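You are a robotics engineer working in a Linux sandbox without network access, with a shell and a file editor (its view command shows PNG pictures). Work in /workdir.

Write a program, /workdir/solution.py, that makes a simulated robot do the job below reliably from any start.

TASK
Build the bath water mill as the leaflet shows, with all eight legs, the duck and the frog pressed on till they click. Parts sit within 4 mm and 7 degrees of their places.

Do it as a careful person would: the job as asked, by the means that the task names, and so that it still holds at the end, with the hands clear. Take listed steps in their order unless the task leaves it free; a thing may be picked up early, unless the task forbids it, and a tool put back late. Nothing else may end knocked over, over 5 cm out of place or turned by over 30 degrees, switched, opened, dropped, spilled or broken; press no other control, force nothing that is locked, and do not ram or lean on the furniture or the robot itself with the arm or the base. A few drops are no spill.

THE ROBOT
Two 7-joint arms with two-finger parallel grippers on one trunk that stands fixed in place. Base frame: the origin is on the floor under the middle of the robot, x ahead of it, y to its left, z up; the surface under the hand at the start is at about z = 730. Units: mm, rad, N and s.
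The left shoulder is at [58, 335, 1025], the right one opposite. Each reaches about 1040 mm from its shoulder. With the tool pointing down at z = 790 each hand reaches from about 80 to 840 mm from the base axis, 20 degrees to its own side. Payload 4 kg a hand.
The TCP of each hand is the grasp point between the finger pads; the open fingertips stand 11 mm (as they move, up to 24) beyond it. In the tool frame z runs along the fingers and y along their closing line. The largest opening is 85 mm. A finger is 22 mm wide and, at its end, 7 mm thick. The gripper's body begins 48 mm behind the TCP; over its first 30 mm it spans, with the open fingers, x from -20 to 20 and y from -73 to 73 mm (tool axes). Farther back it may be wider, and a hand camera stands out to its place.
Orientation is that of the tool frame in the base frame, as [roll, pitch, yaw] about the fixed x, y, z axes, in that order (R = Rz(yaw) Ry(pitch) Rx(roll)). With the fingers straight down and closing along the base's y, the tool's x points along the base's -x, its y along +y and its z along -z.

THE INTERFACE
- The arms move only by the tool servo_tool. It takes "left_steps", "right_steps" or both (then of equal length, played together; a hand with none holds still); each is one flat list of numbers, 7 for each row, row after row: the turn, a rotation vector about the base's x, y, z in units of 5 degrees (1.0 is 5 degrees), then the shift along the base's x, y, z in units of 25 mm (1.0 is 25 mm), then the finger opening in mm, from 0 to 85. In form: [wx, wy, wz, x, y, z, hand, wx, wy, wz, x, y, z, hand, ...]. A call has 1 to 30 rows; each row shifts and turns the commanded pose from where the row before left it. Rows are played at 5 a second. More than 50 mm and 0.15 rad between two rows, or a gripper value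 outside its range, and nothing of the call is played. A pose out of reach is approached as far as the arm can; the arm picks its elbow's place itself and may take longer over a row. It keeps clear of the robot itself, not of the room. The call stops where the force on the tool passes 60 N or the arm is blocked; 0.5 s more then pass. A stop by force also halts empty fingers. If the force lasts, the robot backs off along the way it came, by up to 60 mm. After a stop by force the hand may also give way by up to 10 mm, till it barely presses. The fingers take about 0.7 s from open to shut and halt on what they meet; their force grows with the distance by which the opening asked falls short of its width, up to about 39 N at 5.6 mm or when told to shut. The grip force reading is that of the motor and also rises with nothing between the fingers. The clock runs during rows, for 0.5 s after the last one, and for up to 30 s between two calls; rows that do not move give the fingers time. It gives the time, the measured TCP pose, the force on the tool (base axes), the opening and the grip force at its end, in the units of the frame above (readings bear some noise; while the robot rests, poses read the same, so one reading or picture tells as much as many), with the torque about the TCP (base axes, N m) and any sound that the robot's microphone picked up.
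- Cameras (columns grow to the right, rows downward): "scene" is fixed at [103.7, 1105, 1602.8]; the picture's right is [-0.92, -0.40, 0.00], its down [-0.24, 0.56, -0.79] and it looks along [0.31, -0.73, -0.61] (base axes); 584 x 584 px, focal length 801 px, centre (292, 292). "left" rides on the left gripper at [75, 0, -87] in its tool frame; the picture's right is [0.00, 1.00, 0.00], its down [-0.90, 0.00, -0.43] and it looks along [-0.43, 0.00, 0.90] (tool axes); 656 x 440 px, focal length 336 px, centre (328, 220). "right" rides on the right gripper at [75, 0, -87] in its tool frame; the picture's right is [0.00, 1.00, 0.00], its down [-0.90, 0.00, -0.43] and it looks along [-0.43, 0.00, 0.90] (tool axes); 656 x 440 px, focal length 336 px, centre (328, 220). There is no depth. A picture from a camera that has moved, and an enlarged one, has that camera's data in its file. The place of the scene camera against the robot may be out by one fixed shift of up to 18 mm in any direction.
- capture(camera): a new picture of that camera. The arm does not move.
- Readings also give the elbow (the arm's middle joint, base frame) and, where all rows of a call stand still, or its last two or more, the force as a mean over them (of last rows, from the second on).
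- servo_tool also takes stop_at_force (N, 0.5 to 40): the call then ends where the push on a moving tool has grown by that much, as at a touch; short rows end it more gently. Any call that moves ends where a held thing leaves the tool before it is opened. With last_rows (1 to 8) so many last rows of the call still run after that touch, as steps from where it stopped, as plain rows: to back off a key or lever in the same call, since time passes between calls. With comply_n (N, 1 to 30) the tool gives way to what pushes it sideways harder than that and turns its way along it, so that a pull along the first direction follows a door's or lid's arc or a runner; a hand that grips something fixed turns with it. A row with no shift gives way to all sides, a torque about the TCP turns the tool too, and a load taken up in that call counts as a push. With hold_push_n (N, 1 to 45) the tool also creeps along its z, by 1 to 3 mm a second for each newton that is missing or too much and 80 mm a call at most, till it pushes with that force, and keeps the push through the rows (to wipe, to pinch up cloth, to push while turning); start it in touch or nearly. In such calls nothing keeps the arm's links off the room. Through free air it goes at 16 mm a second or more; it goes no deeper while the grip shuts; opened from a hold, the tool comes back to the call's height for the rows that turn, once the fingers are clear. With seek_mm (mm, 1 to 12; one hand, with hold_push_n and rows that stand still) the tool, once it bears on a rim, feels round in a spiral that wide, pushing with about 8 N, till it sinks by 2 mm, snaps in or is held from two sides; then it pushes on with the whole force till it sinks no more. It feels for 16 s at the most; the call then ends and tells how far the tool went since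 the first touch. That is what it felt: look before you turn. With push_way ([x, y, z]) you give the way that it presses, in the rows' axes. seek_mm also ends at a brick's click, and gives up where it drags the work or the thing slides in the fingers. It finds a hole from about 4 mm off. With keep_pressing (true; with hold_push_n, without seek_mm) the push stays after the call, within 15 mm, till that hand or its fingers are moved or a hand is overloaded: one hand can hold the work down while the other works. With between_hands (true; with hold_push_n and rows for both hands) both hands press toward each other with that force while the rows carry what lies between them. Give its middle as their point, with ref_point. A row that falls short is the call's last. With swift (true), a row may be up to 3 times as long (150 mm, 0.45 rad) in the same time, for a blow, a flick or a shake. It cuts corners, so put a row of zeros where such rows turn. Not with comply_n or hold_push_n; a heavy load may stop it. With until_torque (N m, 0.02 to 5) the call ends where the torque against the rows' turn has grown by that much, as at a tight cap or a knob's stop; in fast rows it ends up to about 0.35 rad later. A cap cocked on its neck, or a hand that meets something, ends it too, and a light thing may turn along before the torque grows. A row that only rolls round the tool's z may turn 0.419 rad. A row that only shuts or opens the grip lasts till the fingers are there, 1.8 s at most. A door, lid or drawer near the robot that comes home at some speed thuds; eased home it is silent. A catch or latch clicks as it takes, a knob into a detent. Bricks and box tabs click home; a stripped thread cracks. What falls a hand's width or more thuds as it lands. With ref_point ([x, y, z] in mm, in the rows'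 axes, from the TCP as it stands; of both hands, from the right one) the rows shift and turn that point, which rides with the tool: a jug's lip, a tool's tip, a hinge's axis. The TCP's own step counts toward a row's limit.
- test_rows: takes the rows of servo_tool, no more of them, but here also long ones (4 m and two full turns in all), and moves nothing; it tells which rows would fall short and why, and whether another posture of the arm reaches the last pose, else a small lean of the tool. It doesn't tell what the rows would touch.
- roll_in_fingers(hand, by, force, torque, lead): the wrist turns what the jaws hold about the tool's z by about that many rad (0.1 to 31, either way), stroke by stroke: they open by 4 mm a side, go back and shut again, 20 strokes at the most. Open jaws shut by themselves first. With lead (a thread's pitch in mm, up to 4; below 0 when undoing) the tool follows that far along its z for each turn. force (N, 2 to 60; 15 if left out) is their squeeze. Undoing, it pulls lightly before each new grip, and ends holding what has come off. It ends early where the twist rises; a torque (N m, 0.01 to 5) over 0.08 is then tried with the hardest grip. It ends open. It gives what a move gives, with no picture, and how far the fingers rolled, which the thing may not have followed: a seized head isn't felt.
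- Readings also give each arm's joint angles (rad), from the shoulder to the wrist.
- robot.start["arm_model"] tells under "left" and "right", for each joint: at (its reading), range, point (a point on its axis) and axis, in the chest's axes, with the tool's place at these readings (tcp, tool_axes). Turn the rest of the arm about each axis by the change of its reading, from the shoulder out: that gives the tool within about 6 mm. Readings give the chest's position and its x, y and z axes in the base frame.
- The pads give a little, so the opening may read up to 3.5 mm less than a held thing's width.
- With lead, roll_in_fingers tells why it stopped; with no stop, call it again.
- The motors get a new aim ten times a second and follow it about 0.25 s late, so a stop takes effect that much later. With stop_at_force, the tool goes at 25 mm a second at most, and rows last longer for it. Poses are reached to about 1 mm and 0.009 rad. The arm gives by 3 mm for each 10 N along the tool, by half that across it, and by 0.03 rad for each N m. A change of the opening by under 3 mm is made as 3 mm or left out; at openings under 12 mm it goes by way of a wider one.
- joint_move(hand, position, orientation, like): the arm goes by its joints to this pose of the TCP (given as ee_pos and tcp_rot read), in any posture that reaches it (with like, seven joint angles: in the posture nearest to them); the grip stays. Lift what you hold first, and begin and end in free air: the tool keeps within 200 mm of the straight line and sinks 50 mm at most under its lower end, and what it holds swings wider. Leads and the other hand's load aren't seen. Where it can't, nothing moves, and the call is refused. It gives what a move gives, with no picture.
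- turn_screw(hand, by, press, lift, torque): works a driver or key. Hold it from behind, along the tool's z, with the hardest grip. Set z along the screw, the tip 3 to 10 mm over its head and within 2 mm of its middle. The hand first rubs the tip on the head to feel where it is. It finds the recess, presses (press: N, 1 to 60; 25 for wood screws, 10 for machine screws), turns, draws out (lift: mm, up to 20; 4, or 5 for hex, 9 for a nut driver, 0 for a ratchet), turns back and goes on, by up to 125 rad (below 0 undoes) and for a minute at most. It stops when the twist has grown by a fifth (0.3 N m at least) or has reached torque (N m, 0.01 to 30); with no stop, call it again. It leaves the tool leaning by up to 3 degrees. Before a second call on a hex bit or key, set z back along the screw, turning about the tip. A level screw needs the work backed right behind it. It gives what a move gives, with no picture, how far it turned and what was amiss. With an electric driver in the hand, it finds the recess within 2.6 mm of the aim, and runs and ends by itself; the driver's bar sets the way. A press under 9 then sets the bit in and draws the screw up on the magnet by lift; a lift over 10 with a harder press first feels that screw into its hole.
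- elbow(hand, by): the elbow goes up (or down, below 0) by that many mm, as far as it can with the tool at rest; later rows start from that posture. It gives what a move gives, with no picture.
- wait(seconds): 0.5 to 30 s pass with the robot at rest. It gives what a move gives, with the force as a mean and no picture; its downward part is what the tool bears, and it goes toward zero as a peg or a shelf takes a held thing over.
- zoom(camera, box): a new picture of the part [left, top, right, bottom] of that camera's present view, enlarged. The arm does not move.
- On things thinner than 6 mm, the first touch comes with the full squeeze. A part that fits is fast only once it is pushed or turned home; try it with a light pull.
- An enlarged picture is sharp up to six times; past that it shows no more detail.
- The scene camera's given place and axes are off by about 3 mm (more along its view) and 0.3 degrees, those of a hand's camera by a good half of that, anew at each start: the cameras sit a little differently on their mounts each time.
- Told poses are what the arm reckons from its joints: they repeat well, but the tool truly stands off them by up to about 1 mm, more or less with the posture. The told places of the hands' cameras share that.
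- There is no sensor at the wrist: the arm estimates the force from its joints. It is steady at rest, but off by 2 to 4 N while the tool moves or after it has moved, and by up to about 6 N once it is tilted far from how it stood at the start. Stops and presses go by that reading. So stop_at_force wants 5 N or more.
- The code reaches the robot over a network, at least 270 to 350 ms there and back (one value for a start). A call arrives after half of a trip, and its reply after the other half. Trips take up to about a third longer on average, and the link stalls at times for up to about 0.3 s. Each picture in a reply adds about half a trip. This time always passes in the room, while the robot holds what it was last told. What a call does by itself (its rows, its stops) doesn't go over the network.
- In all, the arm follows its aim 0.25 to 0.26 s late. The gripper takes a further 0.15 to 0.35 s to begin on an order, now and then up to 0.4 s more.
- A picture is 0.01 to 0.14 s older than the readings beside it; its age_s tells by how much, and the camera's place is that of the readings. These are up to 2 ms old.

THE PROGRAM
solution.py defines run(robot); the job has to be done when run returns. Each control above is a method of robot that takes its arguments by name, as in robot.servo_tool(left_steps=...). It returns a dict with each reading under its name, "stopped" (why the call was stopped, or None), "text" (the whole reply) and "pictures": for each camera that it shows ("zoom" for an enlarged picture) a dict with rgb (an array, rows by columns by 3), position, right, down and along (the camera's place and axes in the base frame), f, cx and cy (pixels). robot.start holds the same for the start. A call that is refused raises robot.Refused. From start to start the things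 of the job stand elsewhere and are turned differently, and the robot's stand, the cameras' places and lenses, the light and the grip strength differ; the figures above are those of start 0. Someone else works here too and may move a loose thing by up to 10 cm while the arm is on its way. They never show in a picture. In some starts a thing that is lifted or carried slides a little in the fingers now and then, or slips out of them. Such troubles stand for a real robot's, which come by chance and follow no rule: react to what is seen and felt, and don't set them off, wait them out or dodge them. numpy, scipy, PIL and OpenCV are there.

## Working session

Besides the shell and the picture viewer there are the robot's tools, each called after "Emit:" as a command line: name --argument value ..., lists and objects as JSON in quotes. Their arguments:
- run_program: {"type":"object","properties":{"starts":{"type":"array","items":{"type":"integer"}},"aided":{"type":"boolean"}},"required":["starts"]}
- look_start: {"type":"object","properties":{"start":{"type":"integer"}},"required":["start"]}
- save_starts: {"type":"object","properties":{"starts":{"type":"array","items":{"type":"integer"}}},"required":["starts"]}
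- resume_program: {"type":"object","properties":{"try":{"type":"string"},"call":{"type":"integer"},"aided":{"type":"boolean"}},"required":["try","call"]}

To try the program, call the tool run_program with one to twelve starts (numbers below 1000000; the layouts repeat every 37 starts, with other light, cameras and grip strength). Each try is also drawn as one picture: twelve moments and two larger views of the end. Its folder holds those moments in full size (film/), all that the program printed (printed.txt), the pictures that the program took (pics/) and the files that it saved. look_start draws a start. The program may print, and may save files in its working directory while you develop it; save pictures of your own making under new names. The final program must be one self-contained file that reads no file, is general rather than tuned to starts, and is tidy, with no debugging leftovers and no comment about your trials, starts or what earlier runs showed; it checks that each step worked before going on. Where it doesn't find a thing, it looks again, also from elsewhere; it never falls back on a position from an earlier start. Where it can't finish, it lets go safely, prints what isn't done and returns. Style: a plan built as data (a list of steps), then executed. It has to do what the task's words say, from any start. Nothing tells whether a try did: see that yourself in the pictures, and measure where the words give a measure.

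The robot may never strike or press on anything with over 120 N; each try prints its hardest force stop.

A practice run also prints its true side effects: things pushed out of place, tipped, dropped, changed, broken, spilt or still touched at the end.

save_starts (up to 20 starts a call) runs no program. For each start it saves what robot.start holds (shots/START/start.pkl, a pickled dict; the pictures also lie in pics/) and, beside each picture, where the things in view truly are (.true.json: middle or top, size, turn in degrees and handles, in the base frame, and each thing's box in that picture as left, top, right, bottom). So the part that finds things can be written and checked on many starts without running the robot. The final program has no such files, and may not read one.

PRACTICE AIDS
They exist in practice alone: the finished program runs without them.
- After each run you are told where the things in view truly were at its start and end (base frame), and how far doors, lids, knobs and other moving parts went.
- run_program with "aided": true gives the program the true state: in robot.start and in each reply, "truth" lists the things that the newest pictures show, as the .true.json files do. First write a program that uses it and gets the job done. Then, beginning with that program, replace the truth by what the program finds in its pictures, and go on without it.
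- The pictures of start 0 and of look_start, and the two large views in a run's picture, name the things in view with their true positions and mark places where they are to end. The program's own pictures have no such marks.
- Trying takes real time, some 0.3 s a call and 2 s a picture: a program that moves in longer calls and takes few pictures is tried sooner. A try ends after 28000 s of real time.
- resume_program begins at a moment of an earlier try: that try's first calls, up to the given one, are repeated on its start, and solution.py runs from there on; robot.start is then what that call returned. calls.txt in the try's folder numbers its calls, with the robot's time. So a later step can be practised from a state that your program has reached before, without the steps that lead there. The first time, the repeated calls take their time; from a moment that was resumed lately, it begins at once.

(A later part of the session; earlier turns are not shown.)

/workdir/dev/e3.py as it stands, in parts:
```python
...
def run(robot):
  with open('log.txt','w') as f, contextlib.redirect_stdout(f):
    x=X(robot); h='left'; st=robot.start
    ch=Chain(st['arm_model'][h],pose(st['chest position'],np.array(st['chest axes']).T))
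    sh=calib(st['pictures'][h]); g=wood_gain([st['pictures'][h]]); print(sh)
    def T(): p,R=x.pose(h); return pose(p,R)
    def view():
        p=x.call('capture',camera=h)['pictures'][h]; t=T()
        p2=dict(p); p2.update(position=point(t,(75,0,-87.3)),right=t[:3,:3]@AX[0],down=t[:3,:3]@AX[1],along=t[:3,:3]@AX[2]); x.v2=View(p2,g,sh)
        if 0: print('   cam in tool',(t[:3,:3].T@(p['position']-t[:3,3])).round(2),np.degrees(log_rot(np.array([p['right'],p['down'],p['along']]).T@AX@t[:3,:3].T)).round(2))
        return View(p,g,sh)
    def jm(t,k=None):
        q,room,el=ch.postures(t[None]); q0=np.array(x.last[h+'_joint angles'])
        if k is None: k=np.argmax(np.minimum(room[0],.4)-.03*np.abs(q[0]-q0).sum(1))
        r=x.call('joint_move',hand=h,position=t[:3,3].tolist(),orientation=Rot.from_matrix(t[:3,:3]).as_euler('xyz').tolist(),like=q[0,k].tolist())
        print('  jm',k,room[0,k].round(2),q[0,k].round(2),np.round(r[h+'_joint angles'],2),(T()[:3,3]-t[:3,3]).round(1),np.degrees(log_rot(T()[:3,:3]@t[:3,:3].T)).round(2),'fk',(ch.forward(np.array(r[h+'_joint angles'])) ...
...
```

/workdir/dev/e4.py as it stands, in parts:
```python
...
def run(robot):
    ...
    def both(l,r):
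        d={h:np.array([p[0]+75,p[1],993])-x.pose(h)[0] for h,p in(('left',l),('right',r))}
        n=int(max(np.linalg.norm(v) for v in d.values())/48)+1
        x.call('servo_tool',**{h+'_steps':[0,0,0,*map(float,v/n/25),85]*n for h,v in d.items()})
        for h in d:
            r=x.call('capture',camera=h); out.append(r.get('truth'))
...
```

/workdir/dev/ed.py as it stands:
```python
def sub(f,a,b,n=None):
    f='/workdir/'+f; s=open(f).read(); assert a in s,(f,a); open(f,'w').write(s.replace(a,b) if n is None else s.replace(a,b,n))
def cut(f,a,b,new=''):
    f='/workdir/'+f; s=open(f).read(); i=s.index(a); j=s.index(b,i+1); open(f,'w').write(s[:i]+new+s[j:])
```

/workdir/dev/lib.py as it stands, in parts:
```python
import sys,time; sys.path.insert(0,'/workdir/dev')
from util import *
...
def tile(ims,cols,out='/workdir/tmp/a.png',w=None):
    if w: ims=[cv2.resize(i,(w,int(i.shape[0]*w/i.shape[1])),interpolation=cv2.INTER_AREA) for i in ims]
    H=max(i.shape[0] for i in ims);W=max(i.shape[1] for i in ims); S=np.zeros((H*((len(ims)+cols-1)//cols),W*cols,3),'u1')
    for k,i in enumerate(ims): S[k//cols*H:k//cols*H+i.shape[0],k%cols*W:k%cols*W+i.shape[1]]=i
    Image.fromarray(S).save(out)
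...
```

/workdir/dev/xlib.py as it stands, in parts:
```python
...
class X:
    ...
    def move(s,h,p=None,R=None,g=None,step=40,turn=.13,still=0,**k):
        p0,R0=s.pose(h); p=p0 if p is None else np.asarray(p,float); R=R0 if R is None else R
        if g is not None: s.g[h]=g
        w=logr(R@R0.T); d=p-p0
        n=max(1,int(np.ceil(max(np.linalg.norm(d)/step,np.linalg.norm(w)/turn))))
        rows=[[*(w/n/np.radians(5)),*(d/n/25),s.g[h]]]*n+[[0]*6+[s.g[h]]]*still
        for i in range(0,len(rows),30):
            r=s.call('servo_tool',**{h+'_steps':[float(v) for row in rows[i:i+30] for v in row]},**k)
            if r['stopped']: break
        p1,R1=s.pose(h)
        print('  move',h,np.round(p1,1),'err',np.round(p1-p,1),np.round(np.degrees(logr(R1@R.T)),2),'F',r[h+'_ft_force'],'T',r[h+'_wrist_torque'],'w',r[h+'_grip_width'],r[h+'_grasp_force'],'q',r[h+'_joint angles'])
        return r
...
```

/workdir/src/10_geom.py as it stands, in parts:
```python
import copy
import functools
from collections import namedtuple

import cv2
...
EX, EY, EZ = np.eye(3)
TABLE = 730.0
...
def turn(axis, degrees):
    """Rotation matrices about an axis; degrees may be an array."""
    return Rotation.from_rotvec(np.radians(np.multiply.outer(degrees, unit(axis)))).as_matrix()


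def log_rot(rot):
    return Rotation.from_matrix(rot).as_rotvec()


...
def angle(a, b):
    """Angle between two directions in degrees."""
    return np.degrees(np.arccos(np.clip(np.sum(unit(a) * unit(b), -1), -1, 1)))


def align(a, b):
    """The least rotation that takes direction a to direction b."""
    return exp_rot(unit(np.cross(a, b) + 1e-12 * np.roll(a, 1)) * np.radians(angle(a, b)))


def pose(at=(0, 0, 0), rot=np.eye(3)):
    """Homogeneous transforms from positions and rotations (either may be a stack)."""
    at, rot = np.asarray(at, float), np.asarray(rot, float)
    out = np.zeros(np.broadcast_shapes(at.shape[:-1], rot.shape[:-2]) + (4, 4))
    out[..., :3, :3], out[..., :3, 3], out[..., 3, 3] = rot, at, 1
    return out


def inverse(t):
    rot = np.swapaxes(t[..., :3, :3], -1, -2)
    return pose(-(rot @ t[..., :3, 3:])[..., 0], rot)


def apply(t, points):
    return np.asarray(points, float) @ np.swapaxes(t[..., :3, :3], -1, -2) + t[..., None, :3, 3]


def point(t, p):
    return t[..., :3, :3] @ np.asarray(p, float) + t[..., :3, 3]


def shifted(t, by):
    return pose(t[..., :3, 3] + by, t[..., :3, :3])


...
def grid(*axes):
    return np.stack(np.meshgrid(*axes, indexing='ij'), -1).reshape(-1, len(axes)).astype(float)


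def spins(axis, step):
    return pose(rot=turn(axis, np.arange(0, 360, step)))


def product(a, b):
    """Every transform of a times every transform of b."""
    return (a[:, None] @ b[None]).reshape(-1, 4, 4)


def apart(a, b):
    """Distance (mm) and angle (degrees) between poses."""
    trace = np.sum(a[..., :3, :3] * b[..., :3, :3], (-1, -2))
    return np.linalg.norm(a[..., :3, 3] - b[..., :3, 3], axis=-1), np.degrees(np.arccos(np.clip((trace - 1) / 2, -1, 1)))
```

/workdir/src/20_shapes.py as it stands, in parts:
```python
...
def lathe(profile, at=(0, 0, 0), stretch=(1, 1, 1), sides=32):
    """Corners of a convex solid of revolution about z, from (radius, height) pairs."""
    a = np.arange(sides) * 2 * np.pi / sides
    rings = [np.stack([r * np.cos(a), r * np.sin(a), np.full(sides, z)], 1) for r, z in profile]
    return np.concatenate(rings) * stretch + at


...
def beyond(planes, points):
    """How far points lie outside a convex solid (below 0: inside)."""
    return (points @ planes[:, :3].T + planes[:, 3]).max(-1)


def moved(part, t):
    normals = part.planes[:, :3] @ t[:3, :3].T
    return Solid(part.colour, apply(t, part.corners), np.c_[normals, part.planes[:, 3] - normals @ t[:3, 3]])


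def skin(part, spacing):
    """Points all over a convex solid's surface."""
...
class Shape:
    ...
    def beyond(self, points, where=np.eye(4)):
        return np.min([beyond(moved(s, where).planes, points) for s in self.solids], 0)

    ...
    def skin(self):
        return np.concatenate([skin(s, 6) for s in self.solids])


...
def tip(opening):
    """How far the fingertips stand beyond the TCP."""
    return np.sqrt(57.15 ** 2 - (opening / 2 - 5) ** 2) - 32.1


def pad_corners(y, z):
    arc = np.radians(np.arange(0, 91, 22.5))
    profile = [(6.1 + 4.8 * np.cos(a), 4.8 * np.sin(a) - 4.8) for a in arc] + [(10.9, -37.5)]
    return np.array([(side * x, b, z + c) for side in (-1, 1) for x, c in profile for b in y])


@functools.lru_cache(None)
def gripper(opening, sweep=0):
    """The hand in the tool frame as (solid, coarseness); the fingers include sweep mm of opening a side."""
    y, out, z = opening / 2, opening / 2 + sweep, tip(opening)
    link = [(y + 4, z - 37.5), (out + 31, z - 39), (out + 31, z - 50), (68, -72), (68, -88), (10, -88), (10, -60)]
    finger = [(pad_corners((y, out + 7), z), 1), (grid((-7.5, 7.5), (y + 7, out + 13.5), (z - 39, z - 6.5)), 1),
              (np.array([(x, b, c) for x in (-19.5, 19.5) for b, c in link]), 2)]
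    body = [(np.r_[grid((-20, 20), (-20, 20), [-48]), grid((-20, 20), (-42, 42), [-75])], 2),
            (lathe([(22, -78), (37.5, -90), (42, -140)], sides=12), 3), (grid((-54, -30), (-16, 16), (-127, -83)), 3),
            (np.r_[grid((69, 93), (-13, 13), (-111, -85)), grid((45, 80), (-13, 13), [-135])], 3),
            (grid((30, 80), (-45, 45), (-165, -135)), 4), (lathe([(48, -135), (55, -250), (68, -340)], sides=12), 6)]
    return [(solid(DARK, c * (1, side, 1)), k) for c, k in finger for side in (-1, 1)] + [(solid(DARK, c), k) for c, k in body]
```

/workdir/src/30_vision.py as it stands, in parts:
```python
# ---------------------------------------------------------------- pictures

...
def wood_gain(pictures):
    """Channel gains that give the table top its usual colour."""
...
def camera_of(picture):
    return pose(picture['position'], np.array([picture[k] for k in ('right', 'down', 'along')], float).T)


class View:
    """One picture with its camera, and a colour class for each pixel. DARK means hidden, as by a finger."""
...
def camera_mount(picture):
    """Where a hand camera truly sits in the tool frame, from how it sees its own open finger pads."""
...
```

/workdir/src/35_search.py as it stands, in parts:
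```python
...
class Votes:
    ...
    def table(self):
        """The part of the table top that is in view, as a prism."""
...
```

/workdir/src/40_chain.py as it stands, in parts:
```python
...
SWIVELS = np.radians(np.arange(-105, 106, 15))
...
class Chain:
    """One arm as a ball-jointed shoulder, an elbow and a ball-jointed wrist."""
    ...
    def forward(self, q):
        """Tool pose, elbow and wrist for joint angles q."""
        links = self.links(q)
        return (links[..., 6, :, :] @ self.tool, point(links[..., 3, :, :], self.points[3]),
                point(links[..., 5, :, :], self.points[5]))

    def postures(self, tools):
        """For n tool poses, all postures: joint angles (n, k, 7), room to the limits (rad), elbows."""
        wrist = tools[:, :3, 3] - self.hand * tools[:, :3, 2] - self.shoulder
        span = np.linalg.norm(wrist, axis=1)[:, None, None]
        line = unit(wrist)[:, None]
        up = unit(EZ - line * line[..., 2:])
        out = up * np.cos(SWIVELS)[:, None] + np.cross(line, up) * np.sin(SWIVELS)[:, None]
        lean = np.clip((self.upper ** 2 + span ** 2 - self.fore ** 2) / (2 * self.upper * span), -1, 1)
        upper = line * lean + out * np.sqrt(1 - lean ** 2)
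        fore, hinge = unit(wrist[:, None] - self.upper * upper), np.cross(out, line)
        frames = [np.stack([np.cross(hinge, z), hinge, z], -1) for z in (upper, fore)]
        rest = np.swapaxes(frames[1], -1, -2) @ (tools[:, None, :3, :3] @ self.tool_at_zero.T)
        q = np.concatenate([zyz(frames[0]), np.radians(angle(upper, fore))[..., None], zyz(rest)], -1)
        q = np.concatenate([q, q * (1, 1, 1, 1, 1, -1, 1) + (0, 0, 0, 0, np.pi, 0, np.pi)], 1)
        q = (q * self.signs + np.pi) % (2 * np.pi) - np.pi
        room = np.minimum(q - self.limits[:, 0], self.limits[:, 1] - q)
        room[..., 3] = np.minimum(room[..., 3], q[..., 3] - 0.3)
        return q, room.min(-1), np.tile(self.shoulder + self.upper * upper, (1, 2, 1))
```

View /workdir/tmp/a.png

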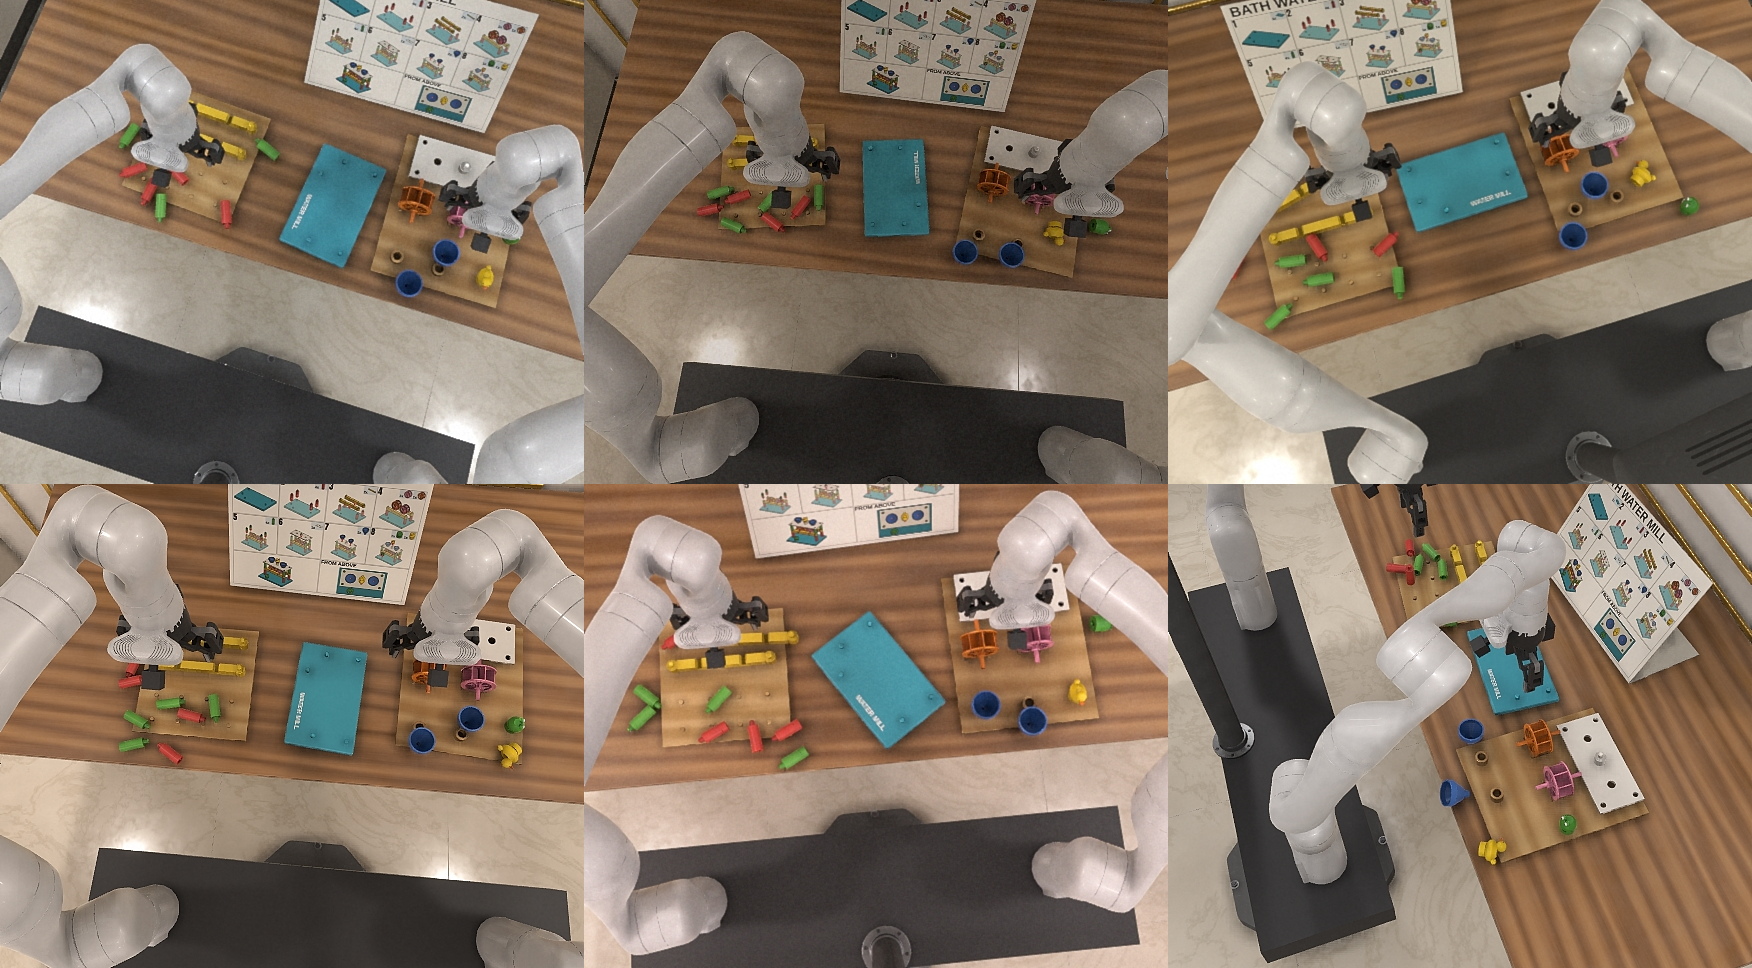

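```bash
cd /workdir; python - <<'E'
import sys; sys.path.insert(0,'dev')
from ed import *
sub('src/10_geom.py','import functools\n','import functools\nimport itertools\n')
# hand model: open fingers at a gap, tips as long as when shut
cut('src/20_shapes.py','@functools.lru_cache(None)\ndef gripper',"    body = [(np.r_",'''@functools.lru_cache(None)
def gripper(width, gap=0):
    """The hand in the tool frame as (solid, coarseness), with each finger gap mm off a thing of that width."""
    y, z = width / 2 + gap, tip(width)
    link = [(y + 4, z - 37.5), (y + 31, z - 39), (y + 31, z - 50), (68, -72), (68, -88), (10, -88), (10, -60)]
    finger = [(pad_corners((y, y + 7), z), 1), (grid((-7.5, 7.5), (y + 7, y + 13.5), (z - 39, z - 6.5)), 1),
              (np.array([(x, b, c) for x in (-19.5, 19.5) for b, c in link]), 2)]
''')
cut('src/40_chain.py','        q = np.concatenate([q, q *','        return q, room','''        q = (q * self.signs + np.pi) % (2 * np.pi) - np.pi
        room = np.minimum(q - self.limits[:, 0], self.limits[:, 1] - q)
        room[..., 1::2] = np.minimum(room[..., 1::2], np.abs(q[..., 1::2]) - (0.05, 0.25, 0.1))
''')
sub('src/40_chain.py','np.tile(self.shoulder + self.upper * upper, (1, 2, 1))','self.shoulder + self.upper * upper')
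sub('src/40_chain.py','all postures: joint angles (n, k, 7), room to the limits (rad), elbows.','a posture for each swivel: joint angles, room to limits and stretched joints, elbows.')
open('src/40_chain.py','a').write('''    def bones(self, tools, elbows):
        """Points along the arm, from the middle of the upper arm to the TCP."""
        tcp = tools[..., :3, 3]
        joints = np.stack([(self.shoulder + elbows) / 2, elbows, tcp - self.hand * tools[..., :3, 2], tcp], -2)
        return np.stack([np.interp(np.arange(10) / 3, range(4), row) for row in np.eye(4)], 1) @ joints


''')
s=open('src/40_chain.py').read().replace('upper\n\n\n    def bones','upper\n\n    def bones'); open('src/40_chain.py','w').write(s)
E
cat > src/42_relief.py <<'E'
# ---------------------------------------------------------------- keeping clear

Skin = namedtuple('Skin', 'points coarseness')


@functools.lru_cache(None)
def hand_skin(width, gap=0):
    pieces = [(skin(part, 4 * k), k) for part, k in gripper(width, gap)]
    return Skin(np.concatenate([p for p, _ in pieces]), np.concatenate([np.full(len(p), k) for p, k in pieces]))


class Relief:
    """The height of all that stands on the table, a cell to the mm, grown sideways by each of some margins."""
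    LOW, SIZE = np.array([0, -850]), np.array([1300, 1700])
    MARGINS = np.array([0, 1, 2, 3, 4, 6, 9, 13, 19, 27], 'f4')

    def __init__(self, things):
        top = np.full(self.SIZE, TABLE, 'f4')
        for thing in things:
            for box, heights in self.patches(thing.shape, thing.pose.tobytes()):
                np.maximum(top[box], heights, out=top[box])
        self.layers = np.empty((len(self.MARGINS), top.size), 'f4')
        for margin in range(int(self.MARGINS[-1]) + 1):
            self.layers[self.MARGINS == margin] = top.ravel()
            top = cv2.dilate(top, cv2.getStructuringElement((cv2.MORPH_RECT, cv2.MORPH_CROSS)[margin % 2], (3, 3)))

    @classmethod
    @functools.lru_cache(60)
    def patches(cls, shape, where):
        found = []
        for part in shape.solids:
            part = moved(part, np.frombuffer(where).reshape(4, 4))
            cells = part.corners[:, :2] - cls.LOW
            low, high = np.clip([cells.min(0), cells.max(0) + 2], 0, cls.SIZE).astype(int)
            x, y = np.ogrid[low[0]:high[0], low[1]:high[1]]
            footprint, heights = np.zeros(high - low, 'u1'), np.full(high - low, part.corners[:, 2].max(), 'f4')
            if footprint.size:
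                cv2.fillConvexPoly(footprint, cv2.convexHull((16 * (cells - low)[:, ::-1]).astype('i4')), 1, shift=4)
                for a, b, c, d in part.planes[part.planes[:, 2] > 0.15]:
                    np.minimum(heights, -(a * (x + cls.LOW[0]) + d) / c - b * (y + cls.LOW[1]) / c, out=heights)
                found.append((tuple(map(slice, low, high)), heights * footprint))
        return found

    def cells(self, points):
        x, y = (np.clip(points[..., i] + (0.5 - self.LOW[i]), 0, self.SIZE[i] - 1).astype('i4') for i in (0, 1))
        return x * int(self.SIZE[1]) + y

    def height(self, points):
        return self.layers[0][self.cells(points)]

    def clearance(self, poses, body):
        """How far a body keeps off everything at each pose, in mm for each unit of its coarseness, up to ROOMY."""
        out = np.full(len(poses), ROOMY)
        points, wanted = body.points.astype('f4'), (ROOMY * body.coarseness).astype('f4')
        for first in range(0, len(poses), 200):
            at = apply(poses[first:first + 200].astype('f4'), points)
            cells = self.cells(at)
            i, k = np.nonzero(2 * (at[..., 2] - self.layers[-1][cells]) < wanted)
            room = np.minimum(self.MARGINS[:, None], 2 * (at[i, k, 2] - self.layers[:, cells[i, k]])).max(0)
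            np.minimum.at(out, first + i, room / body.coarseness[k])
        return out


E
sed -i "s/^Skin = namedtuple/ROOMY = 4.5\nSkin = namedtuple/" src/42_relief.py
cat > src/44_grasps.py <<'E'
# ---------------------------------------------------------------- ways to hold the parts

Grasps = namedtuple('Grasps', 'pose width cost firm')
Handling = namedtuple('Handling', 'grasps axis rests rise')


def pinches(width, close, spots, leans, depths, toward=-EZ, turns=ONCE, cost=0.0, firm=True):
    """Tool poses in a part's frame. The fingers point along toward, leant about their closing line, and their tips
    pass a spot by some depth. Later spots cost more. Only a firm grasp serves to fit the part."""
    found = []
    for (k, spot), lean, depth, y, t in itertools.product(enumerate(spots), leans, depths, (close, -close), turns):
        z = turn(close, lean) @ toward
        tool = t @ pose(spot + (depth - tip(width)) * z, np.array([np.cross(y, z), y, z]).T)
        found.append((tool, width, cost + 0.15 * k + 0.15 * (max(depths) - depth), firm))
    return found


def handling(found, axis=None, lying=(), rise=15):
    """axis: the grasps go all round it. lying: leans about x at which the part rests, besides upright.
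    rise: how far above its seat the part is still free of it."""
    return Handling(Grasps(*map(np.array, zip(*found))), axis, turn(EX, np.array([0, *lying])), rise)


def on_axis(*heights):
    return np.outer(heights, EZ)


LEG_HANDLING = handling(
    pinches(21, EX, on_axis(34, 41), (0, 15, 30), (8,))
    + pinches(21, EX, on_axis(30, 38, 22, 45, 14), (35, 45, 55, 65), (1.5, 4, 7))
    + pinches(21, EX, on_axis(26, 38, 14, 47, 3), (75, 90, 110, 130, 155), (4, 7.5), firm=False)
    + pinches(61, EZ, on_axis(30.5), (0,), (6, 8.5), EY, cost=1, firm=False), EZ, [90])
WHEEL_HANDLING = handling(
    pinches(36, EY, on_axis(22), (0,), (2, 7))
    + pinches(72, EX, [16.7 * EY], (-30, -45, -60), (8,), cost=1, firm=False), EY, rise=18)
HANDLING = {
    RED_LEG: LEG_HANDLING, GREEN_LEG: LEG_HANDLING, ORANGE_WHEEL: WHEEL_HANDLING, PINK_WHEEL: WHEEL_HANDLING,
    BEAM: handling(pinches(18, EY, grid((0, -18, 18, -66, 66), [0], [12]), (-40, -25, -12, 0, 12, 25, 40), (1, 4, 8))),
    DECK: handling(pinches(24, EX, on_axis(17), (0, 12, 24, 36, 48), (0, 2.5, 5, 7), turns=spins(EZ, 30)[:6]), EZ),
    HOPPER: handling(pinches(54, EX, on_axis(45), (0, 15, 30, 45), (8, 12))
                     + pinches(54, EX, on_axis(45), (60, 75, 95, 115, 135), (2, 6, 10), firm=False), EZ, [67], 19),
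    FROG: handling(pinches(34, EX, on_axis(21), (0, 14, 18, 23, 30), (7,), turns=spins(EZ, 20))
                   + pinches(34, EX, on_axis(21), (42, 58, 90, 125), (8,), turns=spins(EZ, 30), firm=False), EZ, [90]),
    DUCK: handling(pinches(32, EY, on_axis(22), (-45, -30, -15, 0, 15, 30, 45), (9,))
                   + pinches(48, EX, on_axis(20), (-90, -60, -45, 45, 60, 90), (8,), firm=False), None, [90, -90]),
}


def levelling(kind, where):
    """The turn about a round part's axis that lays its x level."""
    axis = HANDLING[kind].axis
    turns = ONCE if axis is None else spins(axis, 1)
    return turns[np.abs((where @ turns)[:, 2, 0]).argmin()]


def nearest_twin(kind, target, where):
    """The pose nearest to where in which the part would be the same as at the target."""
    twins = target @ kind.twins
    twin = twins[apart(twins, where)[1].argmin()]
    if len(twins) <= 2:
        return twin
    axis = HANDLING[kind].axis
    return pose(twin[:3, 3], align(where[:3, :3] @ axis, twin[:3, :3] @ axis) @ where[:3, :3])


E
cat > src/46_hand.py <<'E'
# ---------------------------------------------------------------- one hand

DOWN = np.diag([-1.0, 1, -1])
GIVE = np.diag([0.15, 0.15, 0.3])  # mm for each N, in the tool's axes
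ARMS_APART, HEADROOM, WIDE = 170, 80, 85


class Mishap(Exception):
    """Something went otherwise than planned."""


class Hand:
    def __init__(self, robot, side, readings):
        self.robot, self.side, self.readings = robot, side, readings
        self.sign = 1 if side == 'left' else -1
        self.chain = Chain(readings['arm_model'][side], pose(readings['chest position'], np.array(readings['chest axes']).T))
        first = readings['pictures'][side]
        self.mount, self.gain, self.lens = camera_mount(first), wood_gain([first]), first
        self.opening, self.held, self.grip, self.clicked = WIDE, None, None, False
        self.other, self.post, self.post_bones, self.shunned = None, None, None, []

    def read(self, name):
        return np.array(self.readings[f'{self.side}_{name}'])

    @property
    def tool(self):
        return pose(self.read('ee_pos'), Rotation.from_euler('xyz', self.read('tcp_rot')).as_matrix())

    @property
    def bones(self):
        return self.chain.bones(self.tool, self.read('elbow'))

    @property
    def body(self):
        """The hand's skin, with what it holds."""
        own = hand_skin(round(float(self.read('grip_width')) / 5) * 5)
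        if self.held is None:
            return own
        load = apply(self.grip, self.held.shape.skin)
        return Skin(np.r_[own.points, load], np.r_[own.coarseness, np.full(len(load), 3)])

    def ease(self, tools, headroom=HEADROOM):
        """How awkward each tool pose is (inf: out of reach), and the best swivel for it."""
        q, room, elbows = self.chain.postures(tools)
        higher, more_room, _ = self.chain.postures(shifted(tools, headroom * EZ))
        room = np.minimum(room, more_room) * (np.abs(higher - q).max(-1) < 1.2) * (elbows[..., 2] > TABLE + 230)
        cost = np.where(room > 0.08, 0.12 / np.clip(room, 0.08, 0.6) - 0.2, np.inf) + 0.3 * (SWIVELS + 0.6 * self.sign) ** 2
        rows, swivel = np.arange(len(tools)), cost.argmin(1)
        cost, bones = cost[rows, swivel], self.chain.bones(tools, elbows[rows, swivel])
        cost[bones[:, 6:, 0].min(1) < 160] = np.inf
        if self.other.post is not None:
            cost[separation(bones, self.other.post_bones) < ARMS_APART + 20] = np.inf
        for tool in self.shunned:
            far, askew = apart(tools, tool)
            cost += 3 * ((far < 20) & (askew < 20))
        return cost, swivel

    def call(self, control, **arguments):
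        try:
            reply = getattr(self.robot, control)(**arguments)
        except self.robot.Refused as refusal:
            raise Mishap(f'{control} was refused: {refusal}') from None
        self.readings.update(reply)
        self.clicked |= any('heard' in line and 'snap' in line for line in reply['text'].splitlines())
        if self.held is not None:
            self.held.pose = self.tool @ self.grip
            if self.read('grip_width') < 8:
                lost, self.held = self.held, None
                lost.pose = None
                raise Mishap(f'the {lost.kind.name} slipped out')
        return reply

    def play(self, steps, **options):
        """Plays rows of a turn (rad) and a shift (mm); tells whether all of them ran."""
        rows = np.c_[steps / np.repeat([np.radians(5), 25], 3), np.full(len(steps), self.opening)]
        return not any(self.call('servo_tool', **{f'{self.side}_steps': rows[i:i + 30].ravel().tolist()}, **options)['stopped']
                       for i in range(0, len(rows), 30))

    def glide(self, goal, pace=25, guard=None):
        """Goes straight to a pose, by pace mm a row; tells whether it did so without a touch of guard N."""
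        here = self.tool
        step = np.r_[log_rot(goal[:3, :3] @ here[:3, :3].T), goal[:3, 3] - here[:3, 3]]
        count = int(max(np.linalg.norm(step[:3]) / 0.08, np.linalg.norm(step[3:]) / pace)) + 1
        return self.play(np.tile(step / count, (count, 1)), **({'stop_at_force': guard} if guard else {}))

    def go(self, goal, pace=25, guard=None):
        """Glides to a pose that ought to be free."""
        if not self.glide(goal, pace, guard) or max(apart(self.tool, goal)) > 5:
            self.shunned.append(goal)
            raise Mishap(f'the {self.side} hand fell short')

    def rise(self, mm, pace=15):
        self.glide(shifted(self.tool, mm * EZ), pace)

    def swing(self, q):
        """Goes by the joints to a posture."""
        tool = self.chain.forward(q)[0]
        reply = self.call('joint_move', hand=self.side, position=tool[:3, 3].tolist(), like=q.tolist(),
                          orientation=Rotation.from_matrix(tool[:3, :3]).as_euler('xyz').tolist())
        if reply['stopped']:
            raise Mishap(f'the {self.side} arm was stopped: {reply["stopped"]}')

    def fingers(self, opening):
        self.opening = float(min(opening, WIDE))
        self.play(np.zeros((1, 6)))
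        self.play(np.zeros((2, 6)))

    def press(self, newtons):
        """Pushes straight down against the arm's give, and eases off again."""
        rot = self.tool[:3, :3]
        step = np.r_[0, 0, 0, rot @ GIVE @ rot.T @ (-newtons * EZ)]
        self.play(np.outer([0.3, 0.2, 0.2, 0.15, 0.15, 0, 0, 0, -0.5, -0.5], step))

    def picture(self, at=None, radius=None):
        """A new picture; with at, enlarged to show that radius round this point."""
        if at is not None:
            local, size = point(inverse(self.tool @ self.mount), at), np.array(self.lens['rgb'].shape[1::-1])
            scale = self.lens['f'] / max(local[2], 1)
            half = size * max(radius * scale / size[1], 0.11)
            if half[1] < 0.45 * size[1]:
                middle = np.clip(local[:2] * scale + (self.lens['cx'], self.lens['cy']), half, size - half)
                return self.call('zoom', camera=self.side, box=np.r_[middle - half, middle + half].tolist())['pictures']['zoom']
        return self.call('capture', camera=self.side)['pictures'][self.side]

    def view_of(self, picture):
        return View(picture, camera_of(picture) @ inverse(MOUNT) @ self.mount, self.gain)

    def view(self, at=None, radius=None):
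        return self.view_of(self.picture(at, radius))


def separation(bones, others):
    return np.linalg.norm(bones[..., None, :] - others, axis=-1).min((-1, -2))


def viewpoints(target, distances, slopes, headings=np.arange(0, 360, 30), rolls=np.arange(0, 360, 45)):
    """Tool poses whose camera looks at the target, from these slopes off the vertical."""
    distance, slope, azimuth, roll = grid(distances, slopes, headings, rolls).T
    rot = turn(EZ, azimuth) @ turn(EY, slope) @ turn(EZ, roll) @ DOWN
    return pose(target - distance[:, None] * rot[:, :, 2], rot) @ inverse(MOUNT)


E
cat > src/50_planner.py <<'E'
# ---------------------------------------------------------------- choosing grasps

Move = namedtuple('Move', 'cost hand thing grasp width gap rest')
STEEPEST, TIGHTEST, REGRASP = 68, 1.4, 3.0
PICK_GAPS, RELEASE_GAP = (7, 4.5, 2.5), 4


def grasp_costs(hands, relief, poses, twins, grasps, gaps=(RELEASE_GAP,), askew=12):
    """What it costs each hand to hold a part at each pose by each grasp; the best twin and finger gap for that."""
    tools = poses[:, None, None] @ (twins[:, None] @ grasps.pose)
    shape, tools = tools.shape[:3], tools.reshape(-1, 4, 4)
    tilt, roll = angle(tools[:, :3, 2], -EZ), np.abs(90 - angle(tools[:, :3, 1], EZ))
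    cost, gap = np.full((len(hands), len(tools)), np.inf), np.zeros(len(tools))
    some = np.flatnonzero((tilt < STEEPEST) & (roll < askew))
    for part in np.array_split(some, len(some) // 3000 + 1):
        cost[:, part] = [hand.ease(tools[part])[0] + 0.7 * (tilt[part] / 45) ** 2 + roll[part] / 20 for hand in hands]
    widths = np.broadcast_to(grasps.width, shape).ravel()
    for width in np.unique(widths):
        some = np.flatnonzero((widths == width) & np.isfinite(cost).any(0))
        fitting = [min(g, (WIDE - width) / 2) for g in gaps]
        room = np.array([relief.clearance(tools[some], hand_skin(width, g)) for g in fitting])
        best = room.max(0)
        cost[:, some] += np.where(best >= TIGHTEST, 1.5 * (ROOMY / np.maximum(best, TIGHTEST) - 1), np.inf)
        gap[some] = np.array(fitting)[room.argmax(0)]
    cost = cost.reshape(-1, *shape) + grasps.cost / 2
    return cost.min(2), cost.argmin(2), gap.reshape(shape)


def free_spots(relief, table, count):
    """Flat places on the table with much room round them, well away from its edge and from each other."""
    points = grid(np.arange(280, 760, 10), np.arange(-560, 561, 10), [TABLE])
    points[:, 2] = relief.height(points)
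    points = points[(beyond(table.planes, points) < -55) & (points[:, 2] < TABLE + 10)]
    room = np.full(len(points), 110.0)
    for radius in range(100, 0, -5):
        step = relief.height(points[:, None] + lathe([(radius, 0)], sides=48)) - points[:, 2:]
        room[(step.max(1) > (1.5 if radius < 35 else 10)) | ((step.min(1) < -1.5) & (radius < 35))] = radius
    worth, chosen = np.where(room >= 35, room - 0.12 * np.linalg.norm(points[:, :2] - (480, 0), axis=1), -np.inf), []
    while len(chosen) < count and np.isfinite(worth).any():
        chosen.append(points[worth.argmax()])
        worth[np.linalg.norm(points - chosen[-1], axis=1) < 110] = -np.inf
    return chosen


def rest_poses(kind, relief, table):
    """Poses in which a part can be left at free spots."""
    poses, axis = [], HANDLING[kind].axis
    for spot, rest in itertools.product(free_spots(relief, table, 6), HANDLING[kind].rests):
        alike = len(kind.twins) > 2 and abs(rest @ axis)[2] > 0.99
        for rot in turn(EZ, np.arange(0, 1 if alike else 360, 30)) @ rest:
            poses.append(pose(spot - np.r_[(rot @ kind.shape.middle)[:2], (kind.shape.corners @ rot[2]).min()], rot))
    poses = np.reshape(poses, (-1, 4, 4))
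    body = Skin(kind.shape.skin, np.full(len(kind.shape.skin), 2))
    return poses[relief.clearance(shifted(poses, 5 * EZ), body) > 4]


class Planner:
    """Finds the next move for a loose part: to its seat, or to a rest from which it can get there."""

    def __init__(self, hands, things, table, thing, seat=None):
        self.hands, self.table, self.thing, self.kind = hands, table, thing, thing.kind
        self.grasps, self.level = HANDLING[thing.kind].grasps, levelling(thing.kind, thing.pose)
        self.askew = 25 if HANDLING[thing.kind].axis is None else 12
        self.pick, self.twin, self.gap = (a[..., 0, :] if a is not None else a for a in (None, None, None))
E
python - <<'E'
import sys; sys.path.insert(0,'/workdir/dev')
from ed import *
s=open('/workdir/src/50_planner.py').read(); s=s[:s.index('class Planner')]
s+='''class Options:
    """The ways to move one loose part: straight to a seat, or to a rest from which it can get there."""

    def __init__(self, hands, relief, thing):
        self.hands, self.thing, self.kind = hands, thing, thing.kind
        self.grasps, self.level = HANDLING[thing.kind].grasps, levelling(thing.kind, thing.pose)
        self.picks, self.twins, self.gaps = self.costs(relief, (thing.pose @ self.level)[None], PICK_GAPS)

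    def costs(self, relief, poses, gaps=(RELEASE_GAP,)):
        askew = 28 if HANDLING[self.kind].axis is None else 12
        return grasp_costs(self.hands, relief, poses, self.kind.twins, self.grasps, gaps, askew)

    def seating(self, relief, seat):
        return np.where(self.grasps.firm, self.costs(relief, (seat @ self.level)[None])[0], np.inf)

    def best(self, onward, rests=(None,)):
        """The cheapest move, given what it costs to go on with each hand, destination and grasp; or None."""
        total = self.picks + onward
        if not np.isfinite(total).any():
            return None
        hand, place, grasp = np.unravel_index(total.argmin(), total.shape)
        twin = self.twins[hand, 0, grasp]
        return Move(total.min(), self.hands[hand], self.thing, self.level @ self.kind.twins[twin] @ self.grasps.pose[grasp],
                    self.grasps.width[grasp], self.gaps[0, twin, grasp], rests[place])

    def direct(self, relief, seat):
        return self.best(self.seating(relief, seat))

    def by_rest(self, relief, table, seat=None):
        """A move to a rest; with a seat, to one from which at most three more moves lead there."""
        if not np.isfinite(self.picks).any():
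            return None
        rests = rest_poses(self.kind, relief, table)
        holding = self.costs(relief, rests)[0]
        togo = np.where(rests[:, 2, 2] > 0.99, 0.0, 1.0)
        if seat is not None:
            togo = (holding + self.seating(relief, seat)).min((0, 2))
            for _ in range(2):
                onward = (holding + togo[:, None]).min(1, keepdims=True, initial=np.inf)
                togo = np.minimum(togo, (holding + onward).min((0, 2)) + 2 * REGRASP)
        return self.best(holding + togo[:, None] + REGRASP, rests @ inverse(self.level))


'''
open('/workdir/src/50_planner.py','w').write(s)
E
python - <<'E'
import pickle,json
d=pickle.load(open('/workdir/shots/0/start.pkl','rb')); print(d.keys()); print(json.load(open('/workdir/shots/0/pics/000_scene.true.json'))[:2] if isinstance(json.load(open('/workdir/shots/0/pics/000_scene.true.json')),list) else str(json.load(open('/workdir/shots/0/pics/000_scene.true.json')))[:900])
E
```

```text
dict_keys(['stopped', 'text', 'time', 'left_ee_pos', 'left_tcp_rot', 'left_ft_force', 'left_wrist_torque', 'left_grip_width', 'left_grasp_force', 'left_joint angles', 'left_elbow', 'right_ee_pos', 'right_tcp_rot', 'right_ft_force', 'right_wrist_torque', 'right_grip_width', 'right_grasp_force', 'right_joint angles', 'right_elbow', 'chest position', 'chest axes', 'pictures', 'arm_model'])
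{'time_s': 0.0, 'things': [{'name': 'water mill base', 'centre': [593.0, 100.0, 744.0], 'size': [240.0, 150.0, 27.0], 'yaw': -157.0, 'tilt': 0, 'foot_top_z': [730.0, 757.0], 'box': [196, 265, 337, 322]}, {'name': 'yellow notched beam', 'centre': [610.0, 370.0, 755.0], 'size': [212.0, 22.0, 35.0], 'yaw': -90.0, 'tilt': 0, 'foot_top_z': [738.0, 773.0], 'box': [142, 333, 220, 437]}, {'name': 'yellow notched beam', 'centre': [681.0, 356.0, 755.0], 'size': [212.0, 22.0, 35.0], 'yaw': -79.0, 'tilt': 0, 'foot_top_z': [738.0, 773.0], 'box': [117, 315, 175, 419]}, {'name': 'orange paddle wheel', 'centre': [612.0, -122.0, 774.0], 'size': [72.0, 100.0, 72.0], 'yaw': -87.0, 'tilt': 4, 'foot_top_z': [736.0, 812.0], 'box': [285, 192, 331, 232]}, {'name': 'pink paddle wheel', 'centre': [617.0, -229.0, 774.0], 'size': [72.0, 100.0, 72.0], 'yaw': -87.0, 'tilt': 4, 'foot_top_z': [736.0, 812.0], 'box': [30
```

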